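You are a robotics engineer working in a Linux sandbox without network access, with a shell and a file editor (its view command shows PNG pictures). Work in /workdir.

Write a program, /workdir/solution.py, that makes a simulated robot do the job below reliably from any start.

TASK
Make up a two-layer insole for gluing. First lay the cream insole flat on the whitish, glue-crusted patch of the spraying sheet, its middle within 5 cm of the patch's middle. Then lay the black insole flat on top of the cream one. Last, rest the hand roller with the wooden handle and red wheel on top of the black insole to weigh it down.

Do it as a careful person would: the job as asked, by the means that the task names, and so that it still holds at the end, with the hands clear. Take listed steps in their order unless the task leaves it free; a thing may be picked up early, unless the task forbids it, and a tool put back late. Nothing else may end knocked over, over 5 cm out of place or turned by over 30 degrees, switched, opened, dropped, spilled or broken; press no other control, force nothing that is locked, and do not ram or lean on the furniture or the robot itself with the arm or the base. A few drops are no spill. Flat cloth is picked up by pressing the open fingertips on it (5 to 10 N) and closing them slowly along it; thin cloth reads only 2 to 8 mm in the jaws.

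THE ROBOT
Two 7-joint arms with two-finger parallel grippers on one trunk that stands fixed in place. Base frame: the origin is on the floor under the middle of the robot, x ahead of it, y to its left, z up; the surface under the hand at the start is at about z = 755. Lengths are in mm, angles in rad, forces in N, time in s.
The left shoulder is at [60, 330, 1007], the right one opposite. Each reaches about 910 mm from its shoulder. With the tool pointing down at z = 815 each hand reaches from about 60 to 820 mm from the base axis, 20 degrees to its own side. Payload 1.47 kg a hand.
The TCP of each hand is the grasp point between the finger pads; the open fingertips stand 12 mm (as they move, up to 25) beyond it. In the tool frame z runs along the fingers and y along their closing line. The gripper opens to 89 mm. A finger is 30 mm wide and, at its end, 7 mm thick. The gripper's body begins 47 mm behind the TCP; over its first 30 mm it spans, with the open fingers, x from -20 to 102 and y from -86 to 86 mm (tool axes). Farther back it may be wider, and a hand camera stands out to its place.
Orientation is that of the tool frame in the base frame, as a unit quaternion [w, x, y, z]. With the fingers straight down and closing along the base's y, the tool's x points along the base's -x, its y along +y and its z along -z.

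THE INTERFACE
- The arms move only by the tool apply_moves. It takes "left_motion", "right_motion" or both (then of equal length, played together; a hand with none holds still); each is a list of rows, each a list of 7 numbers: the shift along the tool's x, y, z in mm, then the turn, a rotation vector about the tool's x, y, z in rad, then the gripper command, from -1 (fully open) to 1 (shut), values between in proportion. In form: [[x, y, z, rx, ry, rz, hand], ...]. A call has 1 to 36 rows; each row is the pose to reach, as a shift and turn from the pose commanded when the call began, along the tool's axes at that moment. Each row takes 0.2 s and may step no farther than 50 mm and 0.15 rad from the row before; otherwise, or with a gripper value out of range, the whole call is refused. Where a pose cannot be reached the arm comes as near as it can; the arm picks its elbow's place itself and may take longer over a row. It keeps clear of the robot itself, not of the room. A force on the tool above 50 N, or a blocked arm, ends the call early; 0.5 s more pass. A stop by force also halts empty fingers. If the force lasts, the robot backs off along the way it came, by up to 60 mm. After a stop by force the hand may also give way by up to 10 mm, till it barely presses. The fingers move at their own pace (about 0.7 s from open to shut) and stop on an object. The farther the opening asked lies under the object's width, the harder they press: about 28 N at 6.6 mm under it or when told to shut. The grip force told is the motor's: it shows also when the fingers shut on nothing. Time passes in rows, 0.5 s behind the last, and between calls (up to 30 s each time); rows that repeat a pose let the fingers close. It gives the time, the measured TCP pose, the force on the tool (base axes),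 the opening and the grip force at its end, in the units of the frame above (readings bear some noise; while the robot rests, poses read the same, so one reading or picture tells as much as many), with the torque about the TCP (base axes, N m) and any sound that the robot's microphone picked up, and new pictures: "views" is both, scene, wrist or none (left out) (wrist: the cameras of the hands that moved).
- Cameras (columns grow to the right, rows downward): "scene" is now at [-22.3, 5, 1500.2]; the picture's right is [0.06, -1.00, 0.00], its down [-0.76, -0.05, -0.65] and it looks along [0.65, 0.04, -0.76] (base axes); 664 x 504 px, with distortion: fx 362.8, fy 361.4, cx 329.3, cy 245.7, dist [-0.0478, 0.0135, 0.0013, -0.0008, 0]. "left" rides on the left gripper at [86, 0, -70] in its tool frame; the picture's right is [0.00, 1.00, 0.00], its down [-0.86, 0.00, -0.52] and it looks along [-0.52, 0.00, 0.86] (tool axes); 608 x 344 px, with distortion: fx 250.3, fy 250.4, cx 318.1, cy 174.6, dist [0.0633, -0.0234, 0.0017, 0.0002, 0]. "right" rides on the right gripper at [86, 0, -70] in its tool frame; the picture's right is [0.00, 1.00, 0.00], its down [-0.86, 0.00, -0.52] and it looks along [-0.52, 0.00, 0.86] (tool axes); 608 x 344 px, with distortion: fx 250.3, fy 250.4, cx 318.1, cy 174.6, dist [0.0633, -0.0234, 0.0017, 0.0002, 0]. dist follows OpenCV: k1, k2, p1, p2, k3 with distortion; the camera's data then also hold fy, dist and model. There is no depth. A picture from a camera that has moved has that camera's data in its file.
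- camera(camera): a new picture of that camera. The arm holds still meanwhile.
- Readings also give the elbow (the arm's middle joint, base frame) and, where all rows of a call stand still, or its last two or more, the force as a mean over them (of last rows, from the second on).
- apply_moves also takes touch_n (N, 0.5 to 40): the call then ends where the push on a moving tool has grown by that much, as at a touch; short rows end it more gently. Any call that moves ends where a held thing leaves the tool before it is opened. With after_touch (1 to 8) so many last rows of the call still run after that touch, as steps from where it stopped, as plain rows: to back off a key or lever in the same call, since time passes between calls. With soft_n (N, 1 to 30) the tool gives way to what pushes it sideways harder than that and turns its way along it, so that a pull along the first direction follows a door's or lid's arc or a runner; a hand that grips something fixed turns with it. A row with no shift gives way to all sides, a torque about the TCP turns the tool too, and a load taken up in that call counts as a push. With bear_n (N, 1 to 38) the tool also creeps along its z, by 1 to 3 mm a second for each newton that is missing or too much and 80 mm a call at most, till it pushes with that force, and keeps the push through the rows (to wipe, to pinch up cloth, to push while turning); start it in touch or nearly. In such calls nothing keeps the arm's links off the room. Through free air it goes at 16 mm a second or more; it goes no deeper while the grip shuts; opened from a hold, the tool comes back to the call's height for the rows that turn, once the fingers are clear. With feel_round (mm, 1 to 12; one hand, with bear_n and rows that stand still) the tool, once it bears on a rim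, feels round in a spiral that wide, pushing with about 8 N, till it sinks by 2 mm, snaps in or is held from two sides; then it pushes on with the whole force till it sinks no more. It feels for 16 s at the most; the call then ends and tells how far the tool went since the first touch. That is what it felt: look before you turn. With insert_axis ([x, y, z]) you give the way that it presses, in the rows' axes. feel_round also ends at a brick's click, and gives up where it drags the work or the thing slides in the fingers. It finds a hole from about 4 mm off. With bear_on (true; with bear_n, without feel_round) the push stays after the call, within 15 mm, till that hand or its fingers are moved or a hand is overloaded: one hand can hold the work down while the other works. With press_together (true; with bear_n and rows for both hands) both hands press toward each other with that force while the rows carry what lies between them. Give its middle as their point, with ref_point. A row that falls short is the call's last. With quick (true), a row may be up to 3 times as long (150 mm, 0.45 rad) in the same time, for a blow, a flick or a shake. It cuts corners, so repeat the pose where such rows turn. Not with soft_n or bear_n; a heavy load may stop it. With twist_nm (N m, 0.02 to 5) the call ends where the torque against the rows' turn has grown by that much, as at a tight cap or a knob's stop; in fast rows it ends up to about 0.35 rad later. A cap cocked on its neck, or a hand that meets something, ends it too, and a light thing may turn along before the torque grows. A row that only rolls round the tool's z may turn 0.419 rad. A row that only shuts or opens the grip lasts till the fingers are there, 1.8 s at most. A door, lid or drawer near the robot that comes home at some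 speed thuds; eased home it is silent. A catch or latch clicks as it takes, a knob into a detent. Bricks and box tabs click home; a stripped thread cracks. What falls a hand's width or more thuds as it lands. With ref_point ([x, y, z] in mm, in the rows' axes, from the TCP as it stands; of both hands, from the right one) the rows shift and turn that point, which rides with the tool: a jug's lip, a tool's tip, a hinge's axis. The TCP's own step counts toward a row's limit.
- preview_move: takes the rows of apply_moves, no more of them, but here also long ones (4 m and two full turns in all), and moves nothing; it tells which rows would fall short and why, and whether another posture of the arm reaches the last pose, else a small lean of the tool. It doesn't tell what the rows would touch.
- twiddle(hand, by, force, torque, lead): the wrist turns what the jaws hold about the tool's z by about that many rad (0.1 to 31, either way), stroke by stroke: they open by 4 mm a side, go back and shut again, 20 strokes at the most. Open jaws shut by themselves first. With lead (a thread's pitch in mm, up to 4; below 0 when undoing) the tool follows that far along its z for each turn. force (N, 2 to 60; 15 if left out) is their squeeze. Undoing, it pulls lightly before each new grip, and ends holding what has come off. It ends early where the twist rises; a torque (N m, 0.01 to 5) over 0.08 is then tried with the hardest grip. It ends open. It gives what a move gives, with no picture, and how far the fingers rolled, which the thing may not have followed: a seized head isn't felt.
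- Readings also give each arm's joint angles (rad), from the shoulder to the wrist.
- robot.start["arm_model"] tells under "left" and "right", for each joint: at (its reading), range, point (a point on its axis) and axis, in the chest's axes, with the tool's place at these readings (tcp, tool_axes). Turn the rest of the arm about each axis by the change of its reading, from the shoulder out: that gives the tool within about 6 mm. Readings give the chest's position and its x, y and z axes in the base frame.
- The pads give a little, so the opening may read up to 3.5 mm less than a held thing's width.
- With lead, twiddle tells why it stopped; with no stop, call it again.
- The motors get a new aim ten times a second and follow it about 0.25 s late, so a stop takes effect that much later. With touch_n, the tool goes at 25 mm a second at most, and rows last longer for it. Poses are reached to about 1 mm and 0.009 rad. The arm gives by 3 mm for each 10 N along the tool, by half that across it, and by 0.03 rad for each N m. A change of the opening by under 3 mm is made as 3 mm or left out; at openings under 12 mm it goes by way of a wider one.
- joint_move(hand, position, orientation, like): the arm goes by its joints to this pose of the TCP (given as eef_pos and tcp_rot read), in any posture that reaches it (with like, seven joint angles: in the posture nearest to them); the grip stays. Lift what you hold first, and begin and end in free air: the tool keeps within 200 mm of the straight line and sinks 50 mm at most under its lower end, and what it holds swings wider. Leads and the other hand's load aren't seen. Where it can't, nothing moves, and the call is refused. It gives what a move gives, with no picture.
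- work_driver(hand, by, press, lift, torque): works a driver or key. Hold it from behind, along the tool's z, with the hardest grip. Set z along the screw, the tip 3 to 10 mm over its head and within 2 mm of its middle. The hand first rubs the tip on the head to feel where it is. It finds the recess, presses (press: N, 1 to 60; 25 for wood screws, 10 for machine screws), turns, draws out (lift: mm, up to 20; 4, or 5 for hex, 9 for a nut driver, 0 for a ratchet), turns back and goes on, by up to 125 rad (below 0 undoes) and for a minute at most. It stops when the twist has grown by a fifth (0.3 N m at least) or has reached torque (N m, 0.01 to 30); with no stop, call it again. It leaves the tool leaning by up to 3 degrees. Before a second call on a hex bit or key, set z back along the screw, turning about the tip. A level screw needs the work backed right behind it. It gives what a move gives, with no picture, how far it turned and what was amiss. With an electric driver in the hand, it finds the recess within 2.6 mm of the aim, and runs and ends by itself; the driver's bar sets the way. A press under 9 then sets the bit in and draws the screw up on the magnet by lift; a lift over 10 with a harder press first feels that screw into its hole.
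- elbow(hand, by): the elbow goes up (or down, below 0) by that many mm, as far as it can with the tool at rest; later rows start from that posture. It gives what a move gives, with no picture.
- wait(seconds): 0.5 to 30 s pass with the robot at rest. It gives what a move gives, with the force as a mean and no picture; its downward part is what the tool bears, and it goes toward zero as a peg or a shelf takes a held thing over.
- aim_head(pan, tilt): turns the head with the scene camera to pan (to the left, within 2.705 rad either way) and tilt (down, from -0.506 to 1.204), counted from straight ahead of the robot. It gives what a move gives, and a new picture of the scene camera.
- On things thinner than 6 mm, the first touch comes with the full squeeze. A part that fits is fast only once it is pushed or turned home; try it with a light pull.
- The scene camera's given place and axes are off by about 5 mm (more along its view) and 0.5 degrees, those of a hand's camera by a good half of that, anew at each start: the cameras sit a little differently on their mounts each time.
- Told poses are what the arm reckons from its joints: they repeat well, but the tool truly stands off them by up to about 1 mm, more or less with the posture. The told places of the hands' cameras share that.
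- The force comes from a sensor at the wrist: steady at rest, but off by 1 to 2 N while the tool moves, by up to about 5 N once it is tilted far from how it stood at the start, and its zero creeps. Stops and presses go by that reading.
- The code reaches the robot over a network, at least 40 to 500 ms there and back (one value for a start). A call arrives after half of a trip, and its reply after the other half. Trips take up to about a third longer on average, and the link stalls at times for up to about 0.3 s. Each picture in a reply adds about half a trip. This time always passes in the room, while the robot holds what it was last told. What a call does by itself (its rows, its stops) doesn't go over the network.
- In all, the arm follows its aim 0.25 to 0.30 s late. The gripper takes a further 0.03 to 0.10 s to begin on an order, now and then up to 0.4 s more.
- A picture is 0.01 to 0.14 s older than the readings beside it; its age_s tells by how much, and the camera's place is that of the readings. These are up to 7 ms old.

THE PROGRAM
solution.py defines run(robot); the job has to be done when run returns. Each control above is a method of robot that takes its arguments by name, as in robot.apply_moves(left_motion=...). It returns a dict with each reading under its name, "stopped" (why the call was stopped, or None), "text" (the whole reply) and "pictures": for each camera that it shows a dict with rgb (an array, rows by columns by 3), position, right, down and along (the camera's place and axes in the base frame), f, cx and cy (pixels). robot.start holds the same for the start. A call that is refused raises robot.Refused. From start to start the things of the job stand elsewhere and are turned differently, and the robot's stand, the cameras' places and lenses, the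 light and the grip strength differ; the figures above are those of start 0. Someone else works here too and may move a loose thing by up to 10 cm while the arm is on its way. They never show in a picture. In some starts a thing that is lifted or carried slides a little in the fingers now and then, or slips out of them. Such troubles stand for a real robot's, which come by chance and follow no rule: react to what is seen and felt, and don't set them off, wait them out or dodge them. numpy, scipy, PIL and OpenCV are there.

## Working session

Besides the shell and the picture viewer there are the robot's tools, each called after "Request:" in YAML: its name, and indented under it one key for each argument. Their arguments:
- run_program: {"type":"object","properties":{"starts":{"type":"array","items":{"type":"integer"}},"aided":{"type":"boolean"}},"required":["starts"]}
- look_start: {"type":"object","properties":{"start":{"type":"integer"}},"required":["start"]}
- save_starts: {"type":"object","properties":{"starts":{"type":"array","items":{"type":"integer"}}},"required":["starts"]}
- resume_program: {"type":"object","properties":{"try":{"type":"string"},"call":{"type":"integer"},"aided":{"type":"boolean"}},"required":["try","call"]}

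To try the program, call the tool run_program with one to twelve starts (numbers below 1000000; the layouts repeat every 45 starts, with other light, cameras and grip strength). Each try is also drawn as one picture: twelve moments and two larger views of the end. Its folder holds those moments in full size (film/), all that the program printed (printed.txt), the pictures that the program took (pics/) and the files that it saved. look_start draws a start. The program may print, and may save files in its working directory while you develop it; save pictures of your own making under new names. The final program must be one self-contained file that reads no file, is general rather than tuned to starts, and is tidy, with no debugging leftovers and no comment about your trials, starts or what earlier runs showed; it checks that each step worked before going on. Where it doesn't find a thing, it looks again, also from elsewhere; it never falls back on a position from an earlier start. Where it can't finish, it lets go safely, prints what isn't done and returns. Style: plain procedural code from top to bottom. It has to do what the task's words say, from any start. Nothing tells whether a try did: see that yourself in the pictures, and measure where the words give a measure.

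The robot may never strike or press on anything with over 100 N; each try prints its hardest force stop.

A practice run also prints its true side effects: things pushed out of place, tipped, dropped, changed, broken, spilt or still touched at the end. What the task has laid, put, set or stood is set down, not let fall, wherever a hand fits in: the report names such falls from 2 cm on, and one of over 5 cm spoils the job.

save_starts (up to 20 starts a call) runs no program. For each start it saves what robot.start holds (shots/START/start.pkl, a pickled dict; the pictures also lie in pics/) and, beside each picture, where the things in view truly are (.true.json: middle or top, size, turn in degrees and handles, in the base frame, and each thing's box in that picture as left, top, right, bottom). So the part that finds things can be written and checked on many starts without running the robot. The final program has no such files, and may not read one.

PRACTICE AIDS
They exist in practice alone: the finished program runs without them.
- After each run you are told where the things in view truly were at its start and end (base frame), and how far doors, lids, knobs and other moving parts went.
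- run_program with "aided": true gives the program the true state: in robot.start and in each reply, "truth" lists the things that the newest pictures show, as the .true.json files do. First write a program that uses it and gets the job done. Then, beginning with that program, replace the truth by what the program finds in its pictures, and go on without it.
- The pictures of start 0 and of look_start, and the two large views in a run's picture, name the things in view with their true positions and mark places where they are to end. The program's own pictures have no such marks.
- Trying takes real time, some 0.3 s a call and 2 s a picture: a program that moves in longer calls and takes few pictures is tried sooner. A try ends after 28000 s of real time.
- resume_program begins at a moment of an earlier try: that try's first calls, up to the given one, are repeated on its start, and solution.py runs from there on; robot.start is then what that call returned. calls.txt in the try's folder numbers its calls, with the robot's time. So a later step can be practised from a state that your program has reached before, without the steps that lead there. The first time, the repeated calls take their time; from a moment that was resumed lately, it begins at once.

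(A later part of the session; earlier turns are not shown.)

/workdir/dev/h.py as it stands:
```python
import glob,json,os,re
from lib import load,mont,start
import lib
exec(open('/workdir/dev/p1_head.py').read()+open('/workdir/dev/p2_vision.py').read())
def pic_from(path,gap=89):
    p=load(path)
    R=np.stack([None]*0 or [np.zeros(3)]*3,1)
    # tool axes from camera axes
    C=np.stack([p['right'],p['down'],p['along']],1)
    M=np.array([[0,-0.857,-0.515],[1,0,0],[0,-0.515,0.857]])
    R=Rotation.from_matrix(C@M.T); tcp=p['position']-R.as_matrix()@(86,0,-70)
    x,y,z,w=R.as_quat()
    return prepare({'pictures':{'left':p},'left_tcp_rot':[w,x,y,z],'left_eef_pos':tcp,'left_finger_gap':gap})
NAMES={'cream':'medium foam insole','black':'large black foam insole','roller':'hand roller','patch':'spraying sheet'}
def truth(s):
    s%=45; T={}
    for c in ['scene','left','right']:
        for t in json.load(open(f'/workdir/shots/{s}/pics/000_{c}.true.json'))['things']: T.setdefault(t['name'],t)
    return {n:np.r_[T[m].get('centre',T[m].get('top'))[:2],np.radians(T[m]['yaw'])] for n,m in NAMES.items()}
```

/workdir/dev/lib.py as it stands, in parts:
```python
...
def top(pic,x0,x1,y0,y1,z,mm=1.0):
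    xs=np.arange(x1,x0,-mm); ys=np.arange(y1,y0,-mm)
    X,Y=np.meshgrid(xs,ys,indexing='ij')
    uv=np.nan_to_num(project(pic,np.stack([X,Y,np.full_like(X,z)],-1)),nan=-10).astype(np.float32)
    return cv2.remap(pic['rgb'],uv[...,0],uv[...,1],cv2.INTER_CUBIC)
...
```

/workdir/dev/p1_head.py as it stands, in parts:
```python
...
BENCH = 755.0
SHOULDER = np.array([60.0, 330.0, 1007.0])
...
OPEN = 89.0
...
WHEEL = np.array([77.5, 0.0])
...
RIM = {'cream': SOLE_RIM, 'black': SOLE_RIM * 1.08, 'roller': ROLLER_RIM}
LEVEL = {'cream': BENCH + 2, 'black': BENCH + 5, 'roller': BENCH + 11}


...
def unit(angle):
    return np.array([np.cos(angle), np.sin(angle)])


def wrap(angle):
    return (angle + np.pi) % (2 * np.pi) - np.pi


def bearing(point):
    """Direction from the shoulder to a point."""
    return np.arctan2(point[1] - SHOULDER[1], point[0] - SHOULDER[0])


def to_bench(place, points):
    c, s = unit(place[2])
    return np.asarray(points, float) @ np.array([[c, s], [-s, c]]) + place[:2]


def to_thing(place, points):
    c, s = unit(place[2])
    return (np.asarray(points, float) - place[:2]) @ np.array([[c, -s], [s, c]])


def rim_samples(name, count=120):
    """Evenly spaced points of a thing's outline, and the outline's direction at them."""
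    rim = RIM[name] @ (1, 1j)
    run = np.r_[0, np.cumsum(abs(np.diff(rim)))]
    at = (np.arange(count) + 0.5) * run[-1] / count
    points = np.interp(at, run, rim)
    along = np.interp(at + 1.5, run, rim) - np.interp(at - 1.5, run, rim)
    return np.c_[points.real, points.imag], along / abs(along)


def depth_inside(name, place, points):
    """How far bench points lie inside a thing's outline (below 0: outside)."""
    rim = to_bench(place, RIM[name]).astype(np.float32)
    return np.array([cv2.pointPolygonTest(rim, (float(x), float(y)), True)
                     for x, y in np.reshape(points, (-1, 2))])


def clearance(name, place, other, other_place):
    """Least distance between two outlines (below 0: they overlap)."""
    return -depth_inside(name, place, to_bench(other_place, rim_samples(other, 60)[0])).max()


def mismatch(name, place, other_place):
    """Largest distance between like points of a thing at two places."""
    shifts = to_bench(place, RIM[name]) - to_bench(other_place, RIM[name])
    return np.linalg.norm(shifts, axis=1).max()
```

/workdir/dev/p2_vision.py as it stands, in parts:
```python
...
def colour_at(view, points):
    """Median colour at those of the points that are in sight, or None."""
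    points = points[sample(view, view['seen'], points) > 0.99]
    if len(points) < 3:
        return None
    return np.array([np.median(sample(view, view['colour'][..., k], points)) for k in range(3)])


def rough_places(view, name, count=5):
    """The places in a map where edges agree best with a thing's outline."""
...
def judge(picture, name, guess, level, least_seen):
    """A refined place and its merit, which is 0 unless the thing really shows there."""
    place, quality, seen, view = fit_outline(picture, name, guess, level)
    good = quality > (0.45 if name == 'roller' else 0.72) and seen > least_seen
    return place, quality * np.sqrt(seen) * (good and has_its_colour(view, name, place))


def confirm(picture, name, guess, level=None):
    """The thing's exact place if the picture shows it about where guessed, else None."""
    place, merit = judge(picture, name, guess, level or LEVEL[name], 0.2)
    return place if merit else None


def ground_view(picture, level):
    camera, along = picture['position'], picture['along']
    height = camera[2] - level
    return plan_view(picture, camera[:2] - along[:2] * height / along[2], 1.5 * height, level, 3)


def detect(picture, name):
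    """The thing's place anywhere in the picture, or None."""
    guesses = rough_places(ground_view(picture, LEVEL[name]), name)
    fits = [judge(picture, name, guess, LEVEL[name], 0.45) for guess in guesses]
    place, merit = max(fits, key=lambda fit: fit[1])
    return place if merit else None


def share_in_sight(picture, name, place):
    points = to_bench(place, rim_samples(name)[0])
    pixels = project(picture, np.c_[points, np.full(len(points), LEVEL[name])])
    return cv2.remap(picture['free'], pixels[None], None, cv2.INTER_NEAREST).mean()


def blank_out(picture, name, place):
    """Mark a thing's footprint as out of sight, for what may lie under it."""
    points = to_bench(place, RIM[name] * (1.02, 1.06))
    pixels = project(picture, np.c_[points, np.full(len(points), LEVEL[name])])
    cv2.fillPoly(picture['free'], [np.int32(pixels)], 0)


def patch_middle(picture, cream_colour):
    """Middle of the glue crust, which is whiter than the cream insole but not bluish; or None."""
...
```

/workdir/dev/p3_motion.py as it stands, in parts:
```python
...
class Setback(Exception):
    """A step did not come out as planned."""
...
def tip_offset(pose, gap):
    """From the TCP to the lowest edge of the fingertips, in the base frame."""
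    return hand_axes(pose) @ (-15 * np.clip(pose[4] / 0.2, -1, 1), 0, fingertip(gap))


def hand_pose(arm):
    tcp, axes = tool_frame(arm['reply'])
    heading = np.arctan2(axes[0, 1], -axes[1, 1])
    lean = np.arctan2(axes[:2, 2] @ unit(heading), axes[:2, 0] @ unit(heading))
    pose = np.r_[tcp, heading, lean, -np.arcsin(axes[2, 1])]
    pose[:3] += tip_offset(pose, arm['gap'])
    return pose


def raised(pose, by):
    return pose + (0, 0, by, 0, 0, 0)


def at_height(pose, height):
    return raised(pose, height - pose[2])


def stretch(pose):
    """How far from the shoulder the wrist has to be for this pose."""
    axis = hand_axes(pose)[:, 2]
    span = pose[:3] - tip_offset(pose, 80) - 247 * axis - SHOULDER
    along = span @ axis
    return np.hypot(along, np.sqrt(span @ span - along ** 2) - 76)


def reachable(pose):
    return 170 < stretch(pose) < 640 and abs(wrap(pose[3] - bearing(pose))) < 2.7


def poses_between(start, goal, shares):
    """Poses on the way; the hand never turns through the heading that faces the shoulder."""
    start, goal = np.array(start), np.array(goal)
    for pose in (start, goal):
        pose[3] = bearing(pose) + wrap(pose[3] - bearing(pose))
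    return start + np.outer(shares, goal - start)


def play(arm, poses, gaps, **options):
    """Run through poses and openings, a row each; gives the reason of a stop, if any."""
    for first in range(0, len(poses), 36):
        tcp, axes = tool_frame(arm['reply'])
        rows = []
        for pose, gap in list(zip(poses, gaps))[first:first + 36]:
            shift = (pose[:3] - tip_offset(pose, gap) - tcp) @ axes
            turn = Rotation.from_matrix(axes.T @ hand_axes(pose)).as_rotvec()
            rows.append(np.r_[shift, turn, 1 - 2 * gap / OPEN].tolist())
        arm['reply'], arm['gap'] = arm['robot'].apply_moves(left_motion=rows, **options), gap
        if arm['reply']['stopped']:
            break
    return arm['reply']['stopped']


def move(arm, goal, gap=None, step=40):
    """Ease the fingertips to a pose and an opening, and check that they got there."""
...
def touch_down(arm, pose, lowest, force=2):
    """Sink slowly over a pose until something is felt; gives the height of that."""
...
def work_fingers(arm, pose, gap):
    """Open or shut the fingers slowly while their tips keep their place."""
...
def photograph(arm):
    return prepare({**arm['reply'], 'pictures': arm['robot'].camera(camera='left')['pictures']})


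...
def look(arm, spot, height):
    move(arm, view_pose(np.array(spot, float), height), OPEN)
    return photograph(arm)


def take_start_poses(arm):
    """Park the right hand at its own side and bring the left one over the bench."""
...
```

```bash
cd /workdir/dev; python - <<'E'
s=open('p3_motion.py').read()
s=s.replace("pose[:3] += tip_offset(pose, arm['gap'])","pose[:3] += tip_offset(pose, max(arm['gap'], arm['width']))")
s=s.replace("shift = (pose[:3] - tip_offset(pose, gap) - tcp) @ axes","shift = (pose[:3] - tip_offset(pose, max(gap, arm['width'])) - tcp) @ axes")
open('p3_motion.py','w').write(s)
s=open('p2_vision.py').read()
s=s.replace("""def detect(picture, name):
    \"\"\"The thing's place anywhere in the picture, or None.\"\"\"
    guesses = rough_places(ground_view(picture, LEVEL[name]), name)
    fits = [judge(picture, name, guess, LEVEL[name], 0.45) for guess in guesses]""","""def detect(picture, name):
    \"\"\"The thing's place anywhere in the picture, or None.\"\"\"
    guesses = rough_places(ground_view(picture, LEVEL[name]), name)
    least_seen = 0.6 if name == 'roller' else 0.35
    fits = [judge(picture, name, guess, LEVEL[name], least_seen) for guess in guesses]""")
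s=s.replace("RIM[name] * (1.02, 1.06)","RIM[name] * (1.04, 1.12)")
s=s.rstrip()+'''


def observe(picture, seen):
    """Update the places of the things that are lost or should show in this picture."""
    due = [name for name in TOP_DOWN
           if seen[name] is None or share_in_sight(picture, name, seen[name]) > 0.6]
    for name in due:
        place = None if seen[name] is None else confirm(picture, name, seen[name])
        if place is None:
            place = detect(picture, name)
        if place is not None:
            seen[name] = place
            blank_out(picture, name, place)
        elif seen[name] is not None and share_in_sight(picture, name, seen[name]) > 0.5:
            seen[name] = None


'''
open('p2_vision.py','w').write(s)
s=open('p1_head.py').read()
s=s.replace("""LEVEL = {'cream': BENCH + 2, 'black': BENCH + 5, 'roller': BENCH + 11}
""","""LEVEL = {'cream': BENCH + 2, 'black': BENCH + 5, 'roller': BENCH + 13}
TOP_DOWN = ('roller', 'black', 'cream')

# Insoles are pinched across their waist, the roller across its frame: place on the thing, width.
GRIP = {'cream': ((-40, 3, -0.16), 62), 'black': ((-43, 3.3, -0.16), 67), 'roller': ((62, 0, 0), 61)}
LEANS = (-0.3, 0, 0.2, 0.35, 0.5, 0.62, 0.74, 0.85)
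# Places of the roller on the black insole: wheel towards the toe, wheel towards the heel.
ROLLER_RESTS = ((-15, 5, -0.06), (25, 4, np.pi))
# Where to look for things: distance and direction from the shoulder.
SEARCH = ((830, -0.3), (700, 0.3), (400, -0.5), (650, -0.1), (830, 0.1), (400, -1.0),
          (830, 0.5), (330, 0), (620, 0.6), (620, -0.6))
ROUNDS = 24
""")
s=s.replace('''def rim_samples(''','''def place_on(place, relative):
    """The place on the bench of something that is placed relative to a thing."""
    return np.r_[to_bench(place, relative[:2]), place[2] + relative[2]]


def rim_samples(''')
s=s.replace('''def to_bench(''','''def from_shoulder(distance, direction):
    return SHOULDER[:2] + distance * unit(direction)


def to_bench(''',1)
open('p1_head.py','w').write(s)
E
cat > p4_handle.py <<'E'
# ---------------------------------------------------------------- planning a move

def hold_pose(place, hold, height):
    """The hand's pose for a hold: a place on the thing and the fingers' lean."""
    x, y, heading = place_on(place, hold)
    return np.array([x, y, height, heading, hold[3], 0])


def route(name, place, goal, hold, height):
    """Start, way point and end of a carry. The roller comes in from the front, past the gun."""
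    start, end = hold_pose(place, hold, height), hold_pose(goal, hold, height)
    via = end.copy()
    if name == 'roller':
        via[:2] = from_shoulder(430, bearing(goal))
    else:
        via[:2] = 0.4 * start[:2] + 0.6 * end[:2]
    return start, via, end


def poses_along(start, via, end):
    shares = np.linspace(0, 1, 7)
    return [*poses_between(start, via, shares), *poses_between(via, end, shares[2::2])]


def choose_move(name, place, goals, failed):
    """The first goal that one hold can serve all the way, and the handiest such hold."""
    (station, offset, turn), _ = GRIP[name]
    holds = [(station, offset, turn + flip, lean) for flip in (0, np.pi) for lean in LEANS]
    holds = [hold for hold in holds if all(
        reachable(hold_pose(place, hold, BENCH + height)) for height in (0, 70))]
    for goal in goals:
        costs = {}
        for hold in holds:
            poses = poses_along(*route(name, place, goal, hold, BENCH))
            if all(reachable(pose) for pose in poses):
                strain = max(abs(stretch(pose) - 410) for pose in poses)
                skew = max(abs(wrap(pose[3] - bearing(pose))) for pose in poses)
                costs[hold] = (abs(hold[3] - 0.5) + max(strain - 200, 0) / 60 + skew / 3
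                               + failed.count(hold) / 4)
        if costs:
            return goal, min(costs, key=costs.get)
    return None, None


def carry_height(seen, name, goal, hold):
    """As low as will do, so that nothing can fall far; higher only to pass over the roller."""
    if name == 'roller':
        return BENCH + 19
    for pose in poses_along(*route(name, seen[name], goal, hold, BENCH)):
        turn = pose[3] - hold[2]
        place = np.r_[pose[:2] - to_bench(np.array([0, 0, turn]), hold[:2]), turn]
        if clearance(name, place, 'roller', seen['roller']) < 15:
            return BENCH + 42
    return BENCH + 16


# ---------------------------------------------------------------- handling things

def check_place(arm, seen, name, tolerance):
    """Look whether a thing still lies where it did, and note its place more exactly."""
    place = confirm(photograph(arm), name, seen[name])
    if place is None or mismatch(name, place, seen[name]) > tolerance:
        raise Setback('it is not where it was seen')
    seen[name] = place


def check_grip(arm):
    reply = arm['reply']
    if reply['left_finger_gap'] < arm['gap'] + 1.2 or reply['left_grip_force'] < 4:
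        raise Setback('the fingers hold nothing')


def stand_fingers(arm, pose, floor):
    """Feel the ground under each finger; gives the pose at which both stand on it."""
    spread = arm['gap'] + 10
    heights = []
    for roll in (-0.07, 0.07):
        tilted = at_height(np.r_[pose[:5], roll], BENCH + 14)
        move(arm, tilted)
        height = touch_down(arm, tilted, BENCH - 14)
        heights.append(max(height - abs(hand_pose(arm)[5]) * spread / 2, floor))
    if max(heights) > BENCH + 9:
        raise Setback('something is in the way of the fingers')
    move(arm, raised(hand_pose(arm), 4))
    roll = np.clip((heights[0] - heights[1]) / spread, -0.07, 0.07)
    return at_height(np.r_[pose[:5], roll], np.mean(heights))


def pick_up(arm, seen, name, hold):
    width = GRIP[name][1]
    for height, tolerance in ((70, 25), (30, 10)):
        move(arm, hold_pose(seen[name], hold, BENCH + height), width + (21 if name == 'roller' else 15))
        check_place(arm, seen, name, tolerance)
    pose = hold_pose(seen[name], hold, BENCH)
    on_cream = name == 'black' and depth_inside('cream', seen['cream'], pose[:2])[0] > 0
    pose = stand_fingers(arm, pose, BENCH + 3.5 if on_cream else 0)
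    pose = raised(pose, 4 if name == 'roller' else -0.3)
    move(arm, pose)
    check_place(arm, seen, name, 8)
    arm['width'] = width - 2
    work_fingers(arm, pose, width - 14)
    check_grip(arm)


def release(arm, pose):
    """Open the fingers where they are and take them up out of the way."""
    if arm['width']:
        work_fingers(arm, raised(pose, 0.5), arm['width'] + 18)
        arm['width'] = 0
    move(arm, at_height(np.r_[pose[:5], 0], max(pose[2], BENCH + 70)))


def set_down(arm, name, goal, hold):
    """Put the thing down, and set it right if it has shifted in the fingers."""
    for tries_left in (2, 1, 0):
        pose = hold_pose(goal, hold, hand_pose(arm)[2])
        move(arm, pose, step=15)
        pose[2] = touch_down(arm, pose, BENCH - 14, 3)
        check_grip(arm)
        place = confirm(photograph(arm), name, goal, pose[2] + (13 if name == 'roller' else 3))
        if place is None or mismatch(name, place, goal) < 4.5 or not tries_left:
            break
        here = hand_pose(arm)
        hold = (*to_thing(place, here[:2]), here[3] - place[2], hold[3])
        move(arm, raised(pose, 9), step=15)
    release(arm, pose)


def carry_over(arm, seen, name, goal, hold):
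    pick_up(arm, seen, name, hold)
    for pose in route(name, seen[name], goal, hold, carry_height(seen, name, goal, hold)):
        move(arm, pose, step=25)
        check_grip(arm)
    set_down(arm, name, goal, hold)
    seen[name] = goal


def drag_nearer(arm, seen, name):
    """Draw an insole that lies out of reach towards the shoulder under the fingertips."""
    heading = bearing(seen[name])
    inner = np.vstack([rim_samples(name, 40)[0] * share for share in (0.1, 0.3, 0.5, 0.7)])
    poses = [np.r_[point, BENCH, heading, 0.8, 0] for point in to_bench(seen[name], inner)]
    poses = [pose for pose in poses if reachable(pose)]
    if name == 'roller' or not poses:
        raise Setback('it lies out of reach')
    best = seen[name][:2] + 18 * unit(heading)
    pose = min(poses, key=lambda pose: np.linalg.norm(pose[:2] - best))
    move(arm, raised(pose, 70), 25)
    move(arm, raised(pose, 16))
    check_place(arm, seen, name, 15)
    pose[2] = touch_down(arm, pose, BENCH - 14) - 2
    stroke = [pose - np.r_[way * unit(heading), 0, 0, 0, 0] for way in range(0, 101, 5)]
    stopped = play(arm, stroke, [arm['gap']] * len(stroke))
    if stopped:
        raise Setback(stopped)
    release(arm, stroke[-1])
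    seen[name] = None


def let_go(arm):
    """After a setback: put down whatever is still held, and rise."""
    try:
        if arm['width']:
            check_grip(arm)
            touch_down(arm, hand_pose(arm), BENCH - 14, 3)
    except Setback:
        pass
    try:
        release(arm, hand_pose(arm))
    except Setback as setback:
        print('Could not rise:', setback)


E
cat > p5_run.py <<'E'
# ---------------------------------------------------------------- the job

def search(arm, seen):
    """Look round until the places of all three things are known."""
    for height in (400, 300):
        for spot in SEARCH:
            if all(place is not None for place in seen.values()):
                return
            observe(look(arm, from_shoulder(*spot), height), seen)
    lost = [name for name in TOP_DOWN if seen[name] is None]
    if lost:
        raise Setback('not found: ' + ', '.join(lost))


def find_patch(arm, cream):
    """The middle of the glue patch, measured in a picture that is aimed at it."""
    view = ground_view(look(arm, cream, 400), BENCH)
    colour = colour_at(view, to_bench(cream, RIM['cream'] * 0.7))
    for spot in SEARCH if colour is not None else ():
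        rough = patch_middle(look(arm, from_shoulder(*spot), 400), colour)
        if rough is not None:
            middle = patch_middle(look(arm, rough + 70 * unit(bearing(rough)), 440), colour)
            if middle is not None:
                return middle
    raise Setback('not found: the glue patch')


def lay_out(patch, seen):
    """The cream insole's goal, and free spots where things can be put down for a new hold."""
    middle = place_on(np.r_[patch, bearing(patch)], (-27, 16, 0))[:2]
    beside = max(bearing(seen['black']), bearing(patch) + 0.66)
    return {'goal': np.r_[middle, bearing(middle) + np.pi],
            'cream': from_shoulder(630, bearing(patch) + 0.2),
            'black': from_shoulder(630, beside),
            'roller': from_shoulder(430, bearing(middle))}


def open_step(seen, layout):
    """The first thing that isn't in place and its possible goals; None when all is done."""
    cream, black, roller = seen['cream'], seen['black'], seen['roller']
    if np.linalg.norm((cream - layout['goal'])[:2]) > 20 or mismatch('cream', cream, layout['goal']) > 60:
        return 'cream', [layout['goal']]
    if mismatch('black', black, cream) > 20:
        return 'black', [cream]
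    feet = to_bench(roller, [WHEEL + (0, 18), WHEEL - (0, 18), (-65, 0)])
    if depth_inside('black', black, feet).min() < 3:
        return 'roller', [place_on(black, rest) for rest in ROLLER_RESTS]
    return None


def advance(arm, seen, layout, step, failed):
    """Make one move for a step: clear its way, bring its thing in reach or put it in place."""
    name, goals = step
    turns = [goal[2] for goal in goals]
    for other in TOP_DOWN[:TOP_DOWN.index(name)]:
        room = min(clearance(name, place, other, seen[other]) for place in (seen[name], goals[0]))
        if room < (10 if other == 'roller' else 25):
            name, goals, turns = other, [], [layout['goal'][2]]
            break
    changes = sorted(np.arange(-3, 3.1, 0.25), key=abs)
    goals = goals + [np.r_[layout[name], turn + change] for change in changes for turn in turns]
    goal, hold = choose_move(name, seen[name], goals, failed)
    try:
        if goal is None:
            drag_nearer(arm, seen, name)
        else:
            carry_over(arm, seen, name, goal, hold)
    except Setback as setback:
        print(f'Setback with {TITLE[name]}: {setback}')
        failed.append(hold)
        seen[name] = None
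        let_go(arm)
    observe(look(arm, hand_pose(arm)[:2] if seen[name] is None else goal, 300), seen)


def run(robot):
    arm = {'robot': robot, 'reply': robot.start, 'gap': OPEN, 'width': 0}
    seen = dict.fromkeys(TOP_DOWN)
    layout, failed, troubles = None, [], 0
    step = ('cream', [])
    take_start_poses(arm)
    for _ in range(ROUNDS):
        try:
            search(arm, seen)
            layout = layout or lay_out(find_patch(arm, seen['cream']), seen)
            step = open_step(seen, layout)
            if step is None:
                break
            advance(arm, seen, layout, step, failed)
        except (Setback, robot.Refused) as trouble:
            print('Trouble:', trouble)
            let_go(arm)
            troubles += 1
            if troubles == 3:
                break
    if step is None:
        print('Done: the cream insole lies on the patch, the black one on it, the roller on top.')
    else:
        for name in TOP_DOWN[TOP_DOWN.index(step[0])::-1]:
            print(f'Not done: {TITLE[name]} is not in its place.')
E
sed -i "s/^TOP_DOWN = .*/TOP_DOWN = ('roller', 'black', 'cream')\nTITLE = {'cream': 'the cream insole', 'black': 'the black insole', 'roller': 'the roller'}/" p1_head.py
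cat > wrap.py <<'E'


# DEV WRAPPER
import time as _time
_log = open('log.txt', 'w', buffering=1)
_T = {}
_N = {'medium foam insole': 'cream', 'large black foam insole': 'black', 'hand roller': 'roller'}
_S = {'call': 0}
def _L(*a): print(*a, file=_log)
def _f(v):
    if v is None: return 'None'
    if isinstance(v, (np.ndarray, tuple, list)) and len(v) and np.isscalar(v[0]):
        return '(' + ','.join(f'{x:.1f}' if abs(x) > 7 else f'{x:.2f}' for x in v) + ')'
    if isinstance(v, (tuple, list)): return '[' + ' '.join(_f(x) for x in v[:3]) + ']'
    if isinstance(v, float): return f'{v:.2f}'
    if isinstance(v, dict): return '' if 'robot' in v or 'rgb' in v else '{' + ' '.join(f'{k}:{_f(x)}' for k, x in v.items()) + '}'
    return str(v)
class _R:
    def __init__(s, r): s.r = r; s.start = r.start; s.Refused = r.Refused
    def __getattr__(s, n):
        def f(**k):
            _S['call'] += 1
            r = getattr(s.r, n)(**k)
            if n != 'camera':
                rows = len(k.get('left_motion', []))
                _L(f"    #{_S['call']} {n[:5]} n{rows} t{r['t']:.0f} {r['left_eef_pos']} F{r['left_ft_force']} gap {r['left_finger_gap']} {r['left_grip_force']}N j{r.get('left_joint angles')}", (r['stopped'] or '')[:70], 'SOUND' if 'thud' in r['text'] else '')
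            else:
                o = ''
                for t in r.get('truth', []):
                    if t['name'] in _N:
                        _T[_N[t['name']]] = np.r_[t['centre'][:2], np.radians(t['yaw'])]
                        o += f" | {_N[t['name']]} {t['centre']} {np.radians(t['yaw']):.2f} t{t['tilt']} {t['foot_top_z']}"
                _L(f"    #{_S['call']} PIC", o)
            return r
        return f
def _wrap(name, before=False):
    fn = globals()[name]
    def g(*a, **k):
        if before: _L(name.upper(), ' '.join(_f(x) for x in a))
        t0 = _time.time()
        try: r = fn(*a, **k)
        except Setback as e:
            _L('  !!', name, e); raise
        if not before:
            err = ''
            if name in ('confirm', 'detect') and r is not None and a[1] in _T:
                d = r - _T[a[1]]; err = f'err ({d[0]:.1f},{d[1]:.1f},{np.degrees(wrap(d[2])):.1f})'
            _L('  ', name, a[1] if name in ('confirm', 'detect') else '', '->', _f(r), err, _S.pop('q', '') if name=='confirm' else '')
        return r
    globals()[name] = g
_fo = fit_outline
def fit_outline(*a):
    r = _fo(*a); _S['q'] = f'q{r[1]:.2f} s{r[2]:.2f}'; return r
for _n in ('confirm', 'detect', 'patch_middle', 'touch_down', 'stand_fingers', 'lay_out', 'carry_height'): _wrap(_n)
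for _n in ('carry_over', 'drag_nearer', 'set_down', 'let_go', 'open_step', 'look', 'release'): _wrap(_n, True)
_run = run
def run(robot): _run(_R(robot))
E
cat > b.sh <<'E'
#!/bin/bash
cd /workdir/dev
cat p1_head.py p2_vision.py p3_motion.py p4_handle.py p5_run.py > core.py
if [ "$1" = final ]; then cp core.py ../solution.py; else cat core.py wrap.py > ../solution.py; fi
python -c "import ast;ast.parse(open('../solution.py').read())"
E
chmod +x b.sh; ./b.sh
cat > plan.py <<'E'
from h import truth
from core import *
import time
for s in range(35):
    T=truth(s); seen={n:T[n] for n in TOP_DOWN}
    layout=lay_out(T['patch'][:2]+(10,-8),seen); o=f'{s:2d} goal {np.round(layout["goal"][:2]-T["patch"][:2])} '
    t0=time.time()
    for k in range(10):
        step=open_step(seen,layout)
        if step is None: break
        name,goals=step; turns=[g[2] for g in goals]
        for other in TOP_DOWN[:TOP_DOWN.index(name)]:
            room = min(clearance(name, place, other, seen[other]) for place in (seen[name], goals[0]))
            if room < (10 if other == 'roller' else 25):
                name, goals, turns = other, [], [layout['goal'][2]]; break
        n=len(goals)
        changes = sorted(np.arange(-3, 3.1, 0.25), key=abs)
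        goals = goals + [np.r_[layout[name], turn + change] for change in changes for turn in turns]
        goal,hold=choose_move(name,seen[name],goals,[])
        if goal is None:
            o+=f'| DRAG {name[0]} '; seen[name]=seen[name]-np.r_[55*unit(bearing(seen[name])),0]
        else:
            i=[g is goal for g in goals].index(True)
            st=[stretch(p) for p in poses_along(*route(name,seen[name],goal,hold,BENCH))]
            o+=f'| {name[0]}{"" if i<n else "(st%d)"%(i-n)} l{hold[3]} {min(st):.0f}-{max(st):.0f}{" HI" if carry_height(seen,name,goal,hold)>BENCH+30 else ""} '; seen[name]=goal
    print(o,f'{time.time()-t0:.1f}s')
E
python plan.py
```

```text
 0 goal [-10.  16.] | b(st0) l0.5 504-617 | c l0.5 502-614 | b l0.62 494-597 | r l0.35 204-557  0.0s
 1 goal [-10.  16.] | c l0.5 502-614 | b(st0) l0.2 553-612 | b l0.62 491-597 | r l0.5 176-610  0.0s
 2 goal [-10.  16.] | c l0.5 502-614 | b(st0) l0.2 589-630 | b l0.62 494-597 | r l0.5 256-527  0.0s
 3 goal [-9. 17.] | c l0.62 488-612 | b(st0) l0.2 413-610 | b l0.62 493-615 | r l0.62 239-607  0.0s
 4 goal [-9. 17.] | c l0.62 488-612 | b l0.62 519-615 | r l0.5 256-544  0.0s
 5 goal [-10.  16.] | c l0.5 502-614 | b l0.62 451-597 | r(st1) l0.2 232-380 | r l0.5 256-610  0.0s
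 6 goal [-12.  15.] | c l0.5 500-600 | b l0.62 575-616 | r l0.5 254-512  0.0s
 7 goal [-12.  15.] | c l0.5 500-600 | b l0.5 459-603 | r l0.5 219-512  0.0s
 8 goal [-12.  14.] | c l0.74 515-611 | b(st7) l0.74 547-634 | b l0.74 505-614 | r l0.5 227-560  0.0s
 9 goal [-9. 17.] | b(st0) l0.74 490-608 | c l0.85 512-631 | b l0.85 479-634 | r l0.5 256-591  0.0s
10 goal [-9. 17.] | c l0.62 488-612 | b(st0) l0.2 566-618 | b l0.62 495-615 | r l0.5 256-544  0.0s
11 goal [-10.  16.] | c l0.5 502-614 | b l0.62 554-597 | r l0.5 245-527  0.0s
12 goal [-10.  16.] | c l0.5 502-614 | DRAG b | DRAG b | b l0.5 538-634 | r l0.35 214-557  0.0s
13 goal [-9. 17.] | c l0.85 512-631 | b(st0) l0 587-615 | b l0.85 479-634 | r l0.5 256-591  0.0s
14 goal [-10.  16.] | c l0.5 502-614 | b(st0) l0.2 586-632 | b l0.62 494-597 | r l0.5 231-527  0.0s
15 goal [-10.  16.] | c l0.5 502-614 | b(st0) l0.2 455-616 | b l0.62 494-597 | r l0 191-628  0.0s
16 goal [-10.  16.] | c l0.5 502-614 | DRAG b | DRAG b | b l0.62 501-600 | r l0.5 256-527  0.0s
17 goal [-9. 17.] | c l0.85 512-631 | b(st0) l0.2 561-620 | b l0.85 480-634 | r l0.5 256-591  0.0s
18 goal [-9. 17.] | c l0.62 488-612 | b l0.62 540-628 | r l0.5 220-544  0.0s
19 goal [-9. 17.] | c l0.62 488-612 | b l0.62 549-615 | r l0.5 208-544  0.0s
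20 goal [-12.  15.] | c l0.5 500-600 | b l0.5 469-603 | r l0.62 174-492  0.0s
21 goal [-12.  15.] | c l0.5 500-600 | b(st0) l0 587-615 | b l0.5 508-603 | r l0.5 248-512  0.0s
22 goal [-10.  16.] | c l0.5 502-614 | b l0.62 498-597 | r l0 175-628  0.0s
23 goal [-10.  16.] | c l0.5 451-614 | b l0.62 553-597 | r l0.5 256-527  0.0s
24 goal [-10.  16.] | c l0.5 502-614 | DRAG b | b l0.62 536-602 | r l0 201-628  0.0s
25 goal [-12.  15.] | c l0.5 500-600 | b l0.5 483-603 | r l0.5 208-595  0.0s
26 goal [-11.  16.] | c l0.85 506-614 | DRAG b | DRAG b | b l0.85 563-639 | r l0.5 238-574  0.0s
27 goal [-10.  16.] | c l0.5 502-614 | b l0.62 481-597 | r l0.5 228-610  0.0s
28 goal [-10.  16.] | c l0.5 502-614 | b(st0) l0.2 590-629 | b l0.62 494-597 | r l0.5 241-527  0.0s
29 goal [-11.  16.] | c l0.85 506-614 | DRAG b | b l0.85 514-617 | r l0.5 256-574  0.0s
30 goal [-12.  14.] | c l0.74 515-611 | b(st0) l0.2 535-588 | b l0.74 486-614 | r l0.5 248-560  0.0s
31 goal [-11.  16.] | c l0.85 506-614 | DRAG b | b l0.85 547-617 | r l0.5 256-574  0.0s
32 goal [-9. 17.] | c l0.62 488-612 | b(st0) l0.2 586-631 | b l0.62 497-615 | r l0.5 245-544  0.0s
33 goal [-11.  16.] | c l0.85 506-614 | b l0.85 611-639 | r l0.5 218-574  0.0s
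34 goal [-10.  16.] | c l0.5 502-614 | b l0.62 506-597 | r l0.2 192-592  0.0s
```

```bash
cd /workdir/dev; python - <<'E'
s=open('p5_run.py').read()
s=s.replace("""    middle = place_on(np.r_[patch, bearing(patch)], (-27, 16, 0))[:2]
    beside = max(bearing(seen['black']), bearing(patch) + 0.66)
    return {'goal': np.r_[middle, bearing(middle) + np.pi],
""","""    for nearer in range(27, 43, 3):
        middle = to_bench(np.r_[patch, bearing(patch)], (-nearer, 16))
        goal = np.r_[middle, bearing(middle) + np.pi]
        if stretch(hold_pose(goal, np.r_[GRIP['black'][0], LEANS[-1]] + (0, 0, np.pi, 0), BENCH)) < 630:
            break
    beside = max(bearing(seen['black']), bearing(patch) + 0.66)
    return {'goal': goal,
""")
open('p5_run.py','w').write(s)
E
./b.sh
```

```text
(no output)
```

Request:
run_program:
  starts: [0,7,12,13]
  aided: true

```text
start 0: the program ran to its end; ended at 702 s after 318 calls; force stops 0; side effects: none; picture: runs/008_start0/film.png
truly, at the start (base frame, mm): medium foam insole middle [696.0, 276.0, 755.0], turned -179.0 degrees; spraying sheet top [785.0, 85.0, 755.0], turned -90.0 degrees; large black foam insole middle [714.0, 439.0, 758.0], turned 90.0 degrees; hand roller middle [401.0, 247.0, 763.0], turned -145.0 degrees; glue spray gun middle [618.0, -28.0, 771.0], turned 21.0 degrees; glue flow knob middle [527.0, -11.0, 765.0], turned to 360.0 degrees (shut 0.0, open 360.0); spray width knob middle [527.0, 12.0, 765.0], turned to 180.0 degrees (shut 0.0, open 180.0); spray gun trigger middle [624.0, -26.0, 771.0], turned to -0.0 degrees (shut 0.0, open 16.0); roller wheel middle [337.0, 203.0, 769.0], turned to -0.0 degrees (shut 0.0, open 360.0); crumpled film scrap middle [718.0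, -159.0, 755.0]; rubber band middle [784.0, -78.0, 756.0], turned -75.0 degrees; rubber band middle [827.0, -81.0, 756.0], turned -75.0 degrees; yellow glue hose middle [769.0, -356.0, 901.0]
truly, at the end (base frame, mm): medium foam insole middle [774.0, 101.0, 756.0], turned 163.0 degrees; spraying sheet top [785.0, 85.0, 755.0], turned -90.0 degrees; large black foam insole middle [775.0, 102.0, 759.0], turned 164.0 degrees; hand roller middle [788.0, 89.0, 774.0], turned 159.0 degrees; roller wheel middle [716.0, 117.0, 780.0], turned to -10.7 degrees (shut 0.0, open 360.0); spray gun trigger middle [624.0, -26.0, 771.0], turned to -0.0 degrees (shut 0.0, open 16.0); glue spray gun middle [618.0, -28.0, 771.0], turned 21.0 degrees; rubber band middle [784.0, -78.0, 756.0], turned -75.0 degrees; spray width knob middle [527.0, 12.0, 765.0], turned to 180.0 degrees (shut 0.0, open 180.0); glue flow knob middle [527.0, -11.0, 765.0], turned to 360.0 degrees (shut 0.0, open 360.0); rubber band middle [827.0, -81.0, 756.0], turned -75.0 degrees; crumpled film scrap middle [718.0, -159.0, 755.0]; blue air hose middle [591.0, -549.0, 797.0]; spray can middle [1121.0, 83.0, 835.0], turned -102.0 degrees; small bottle middle [1122.0, 134.0, 813.0], turned -90.0 degrees
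truly, parts that move: glue flow knob turns from 0 (shut) to 360 (open) degrees: 360 at the start, 360 to 360 on the way, 360 at the end; spray width knob turns from 0 (shut) to 180 (open) degrees: 180 at the start, 180 to 180 on the way, 180 at the end; spray gun trigger turns from 0 (shut) to 16 (open) degrees: -0 at the start, -0 to -0 on the way, -0 at the end; roller wheel turns from 0 (shut) to 360 (open) degrees: -0 at the start, -13.3 to 10.3 on the way, -10.7 at the end
Setback with the roller: it is not where it was seen
Setback with the black insole: stopped in row 11 (left hand): the held thing left the tool; the commanded pose is now the measured one
Setback with the cream insole: it is not where it was seen
Setback with the roller: stopped in row 1 (left hand): the held thing left the tool; the commanded pose is now the measured one
Setback with the black insole: stopped in row 11 (left hand): the held thing left the tool; the commanded pose is now the measured one
Done: the cream insole lies on the patch, the black one on it, the roller on top.

start 7: the program ran to its end; ended at 771 s after 308 calls; force stops 0; side effects: none; picture: runs/008_start7/film.png
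truly, at the start (base frame, mm): medium foam insole middle [696.0, 326.0, 755.0], turned -179.0 degrees; spraying sheet top [785.0, 135.0, 755.0], turned -90.0 degrees; large black foam insole middle [631.0, 524.0, 758.0], turned -34.0 degrees; hand roller middle [409.0, 150.0, 763.0], turned 109.0 degrees; glue flow knob middle [527.0, 39.0, 765.0], turned to 360.0 degrees (shut 0.0, open 360.0); spray width knob middle [527.0, 62.0, 765.0], turned to 180.0 degrees (shut 0.0, open 180.0); glue spray gun middle [618.0, 22.0, 771.0], turned 21.0 degrees; spray gun trigger middle [624.0, 24.0, 771.0], turned to -0.0 degrees (shut 0.0, open 16.0); roller wheel middle [384.0, 223.0, 769.0], turned to -0.0 degrees (shut 0.0, open 360.0); crumpled film scrap middle [718.0, -109.0, 755.0]; rubber band middle [784.0, -28.0, 756.0], turned -75.0 degrees; rubber band middle [827.0, -31.0, 756.0], turned -75.0 degrees
truly, at the end (base frame, mm): medium foam insole middle [982.0, 109.0, 756.0], turned 172.0 degrees; spraying sheet top [785.0, 135.0, 755.0], turned -90.0 degrees; large black foam insole middle [996.0, 108.0, 759.0], turned 174.0 degrees; spray gun trigger middle [624.0, 24.0, 771.0], turned to -0.0 degrees (shut 0.0, open 16.0); glue spray gun middle [618.0, 22.0, 771.0], turned 21.0 degrees; rubber band middle [784.0, -28.0, 756.0], turned -75.0 degrees; rubber band middle [827.0, -31.0, 756.0], turned -75.0 degrees; spray width knob middle [527.0, 62.0, 765.0], turned to 180.0 degrees (shut 0.0, open 180.0); glue flow knob middle [527.0, 39.0, 765.0], turned to 360.0 degrees (shut 0.0, open 360.0); crumpled film scrap middle [718.0, -109.0, 755.0]; blue air hose middle [591.0, -499.0, 797.0]; spray can middle [1135.0, 134.0, 835.0], turned -88.0 degrees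; yellow glue hose middle [769.0, -306.0, 901.0]
truly, parts that move: glue flow knob turns from 0 (shut) to 360 (open) degrees: 360 at the start, 360 to 360 on the way, 360 at the end; spray width knob turns from 0 (shut) to 180 (open) degrees: 180 at the start, 180 to 180 on the way, 180 at the end; spray gun trigger turns from 0 (shut) to 16 (open) degrees: -0 at the start, -0 to -0 on the way, -0 at the end; roller wheel turns from 0 (shut) to 360 (open) degrees: -0 at the start, -2.9 to 1.4 on the way, 1.4 at the end
Trouble: not found: cream
Trouble: not found: cream
Setback with the black insole: it lies out of reach
Setback with the black insole: it lies out of reach
Setback with the black insole: it lies out of reach
Setback with the black insole: it lies out of reach
Setback with the black insole: it lies out of reach
Setback with the black insole: it lies out of reach
Setback with the black insole: it lies out of reach
Setback with the black insole: it lies out of reach
Setback with the black insole: it lies out of reach
Setback with the black insole: it lies out of reach
Setback with the black insole: it lies out of reach
Setback with the black insole: it lies out of reach
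Setback with the black insole: it lies out of reach
Setback with the black insole: it lies out of reach
Setback with the black insole: it lies out of reach
Setback with the black insole: it lies out of reach
Setback with the black insole: it lies out of reach
Setback with the black insole: it lies out of reach
Not done: the cream insole is not in its place.
Not done: the black insole is not in its place.
Not done: the roller is not in its place.

start 12: the program ran to its end; ended at 268 s after 128 calls; force stops 0; side effects: none; picture: runs/008_start12/film.png
truly, at the start (base frame, mm): medium foam insole middle [696.0, 276.0, 755.0], turned -179.0 degrees; spraying sheet top [785.0, 85.0, 755.0], turned -90.0 degrees; large black foam insole middle [857.0, 567.0, 758.0], turned -74.0 degrees; hand roller middle [429.0, 255.0, 763.0], turned 127.0 degrees; spray width knob middle [527.0, 12.0, 765.0], turned to 180.0 degrees (shut 0.0, open 180.0); glue flow knob middle [527.0, -11.0, 765.0], turned to 360.0 degrees (shut 0.0, open 360.0); glue spray gun middle [618.0, -27.0, 771.0], turned 21.0 degrees; spray gun trigger middle [624.0, -26.0, 771.0], turned to -0.0 degrees (shut 0.0, open 16.0); roller wheel middle [384.0, 318.0, 769.0], turned to -0.0 degrees (shut 0.0, open 360.0); crumpled film scrap middle [718.0, -159.0, 755.0]; rubber band middle [784.0, -78.0, 756.0], turned -75.0 degrees; rubber band middle [827.0, -81.0, 756.0], turned -75.0 degrees
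truly, at the end (base frame, mm): medium foam insole middle [772.0, 104.0, 756.0], turned 163.0 degrees; spraying sheet top [785.0, 85.0, 755.0], turned -90.0 degrees; large black foam insole middle [771.0, 104.0, 759.0], turned 162.0 degrees; hand roller middle [785.0, 96.0, 774.0], turned 160.0 degrees; roller wheel middle [712.0, 124.0, 779.0], turned to -45.2 degrees (shut 0.0, open 360.0); spray gun trigger middle [624.0, -26.0, 771.0], turned to -0.0 degrees (shut 0.0, open 16.0); glue spray gun middle [618.0, -27.0, 771.0], turned 21.0 degrees; rubber band middle [784.0, -78.0, 756.0], turned -75.0 degrees; spray width knob middle [527.0, 12.0, 765.0], turned to 180.0 degrees (shut 0.0, open 180.0); glue flow knob middle [527.0, -11.0, 765.0], turned to 360.0 degrees (shut 0.0, open 360.0); rubber band middle [827.0, -81.0, 756.0], turned -75.0 degrees; crumpled film scrap middle [718.0, -159.0, 755.0]; blue air hose middle [591.0, -549.0, 797.0]; spray can middle [1121.0, 83.0, 835.0], turned -102.0 degrees; dusty bag of rags middle [1085.0, -41.0, 794.0], turned -98.0 degrees; blue crate lid middle [658.0, -395.0, 757.0], turned -90.0 degrees
truly, parts that move: spray width knob turns from 0 (shut) to 180 (open) degrees: 180 at the start, 180 to 180 on the way, 180 at the end; glue flow knob turns from 0 (shut) to 360 (open) degrees: 360 at the start, 360 to 360 on the way, 360 at the end; spray gun trigger turns from 0 (shut) to 16 (open) degrees: -0 at the start, -0 to -0 on the way, -0 at the end; roller wheel turns from 0 (shut) to 360 (open) degrees: -0 at the start, -45.5 to -0 on the way, -45.2 at the end
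Setback with the roller: it is not where it was seen
Trouble: the hand fell short of its pose
Done: the cream insole lies on the patch, the black one on it, the roller on top.

start 13: the program ran to its end; ended at 275 s after 141 calls; force stops 0; side effects: none; picture: runs/008_start13/film.png
truly, at the start (base frame, mm): medium foam insole middle [746.0, 226.0, 755.0], turned -179.0 degrees; spraying sheet top [835.0, 35.0, 755.0], turned -90.0 degrees; large black foam insole middle [749.0, 512.0, 758.0], turned 78.0 degrees; hand roller middle [410.0, -6.0, 763.0], turned 49.0 degrees; roller wheel middle [461.0, 52.0, 769.0], turned to -0.0 degrees (shut 0.0, open 360.0); spray width knob middle [577.0, -39.0, 765.0], turned to 180.0 degrees (shut 0.0, open 180.0); glue flow knob middle [577.0, -61.0, 765.0], turned to 360.0 degrees (shut 0.0, open 360.0); glue spray gun middle [668.0, -78.0, 771.0], turned 21.0 degrees; spray gun trigger middle [674.0, -76.0, 771.0], turned to -0.0 degrees (shut 0.0, open 16.0); crumpled film scrap middle [768.0, -209.0, 755.0]
truly, at the end (base frame, mm): medium foam insole middle [821.0, 50.0, 756.0], turned 163.0 degrees; spraying sheet top [835.0, 35.0, 755.0], turned -90.0 degrees; large black foam insole middle [819.0, 50.0, 759.0], turned 160.0 degrees; hand roller middle [830.0, 39.0, 774.0], turned 158.0 degrees; roller wheel middle [759.0, 69.0, 780.0], turned to -3.0 degrees (shut 0.0, open 360.0); spray gun trigger middle [674.0, -76.0, 771.0], turned to -0.0 degrees (shut 0.0, open 16.0); glue spray gun middle [668.0, -78.0, 771.0], turned 21.0 degrees; rubber band middle [834.0, -128.0, 756.0], turned -75.0 degrees; spray width knob middle [577.0, -39.0, 765.0], turned to 180.0 degrees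 (shut 0.0, open 180.0); glue flow knob middle [577.0, -61.0, 765.0], turned to 360.0 degrees (shut 0.0, open 360.0); rubber band middle [877.0, -131.0, 756.0], turned -75.0 degrees; crumpled film scrap middle [768.0, -209.0, 755.0]; spray can button middle [1171.0, 33.0, 924.0], slid to -0.0 (shut 0.0, open 3.0); spray can middle [1171.0, 33.0, 835.0], turned -102.0 degrees; blue air hose middle [641.0, -599.0, 797.0]; dusty bag of rags middle [1135.0, -91.0, 794.0], turned -98.0 degrees
truly, parts that move: roller wheel turns from 0 (shut) to 360 (open) degrees: -0 at the start, -3 to -0 on the way, -3 at the end; spray width knob turns from 0 (shut) to 180 (open) degrees: 180 at the start, 180 to 180 on the way, 180 at the end; glue flow knob turns from 0 (shut) to 360 (open) degrees: 360 at the start, 360 to 360 on the way, 360 at the end; spray gun trigger turns from 0 (shut) to 16 (open) degrees: -0 at the start, -0 to -0 on the way, -0 at the end; spray can button slides from 0 (shut) to 3 (open) mm: -0 at the start, -0 to -0 on the way, -0 at the end
Setback with the black insole: stopped in row 15 (left hand): the held thing left the tool; the commanded pose is now the measured one
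Setback with the black insole: stopped in row 4 (left hand): the held thing left the tool; the commanded pose is now the measured one
Done: the cream insole lies on the patch, the black one on it, the roller on top.
```

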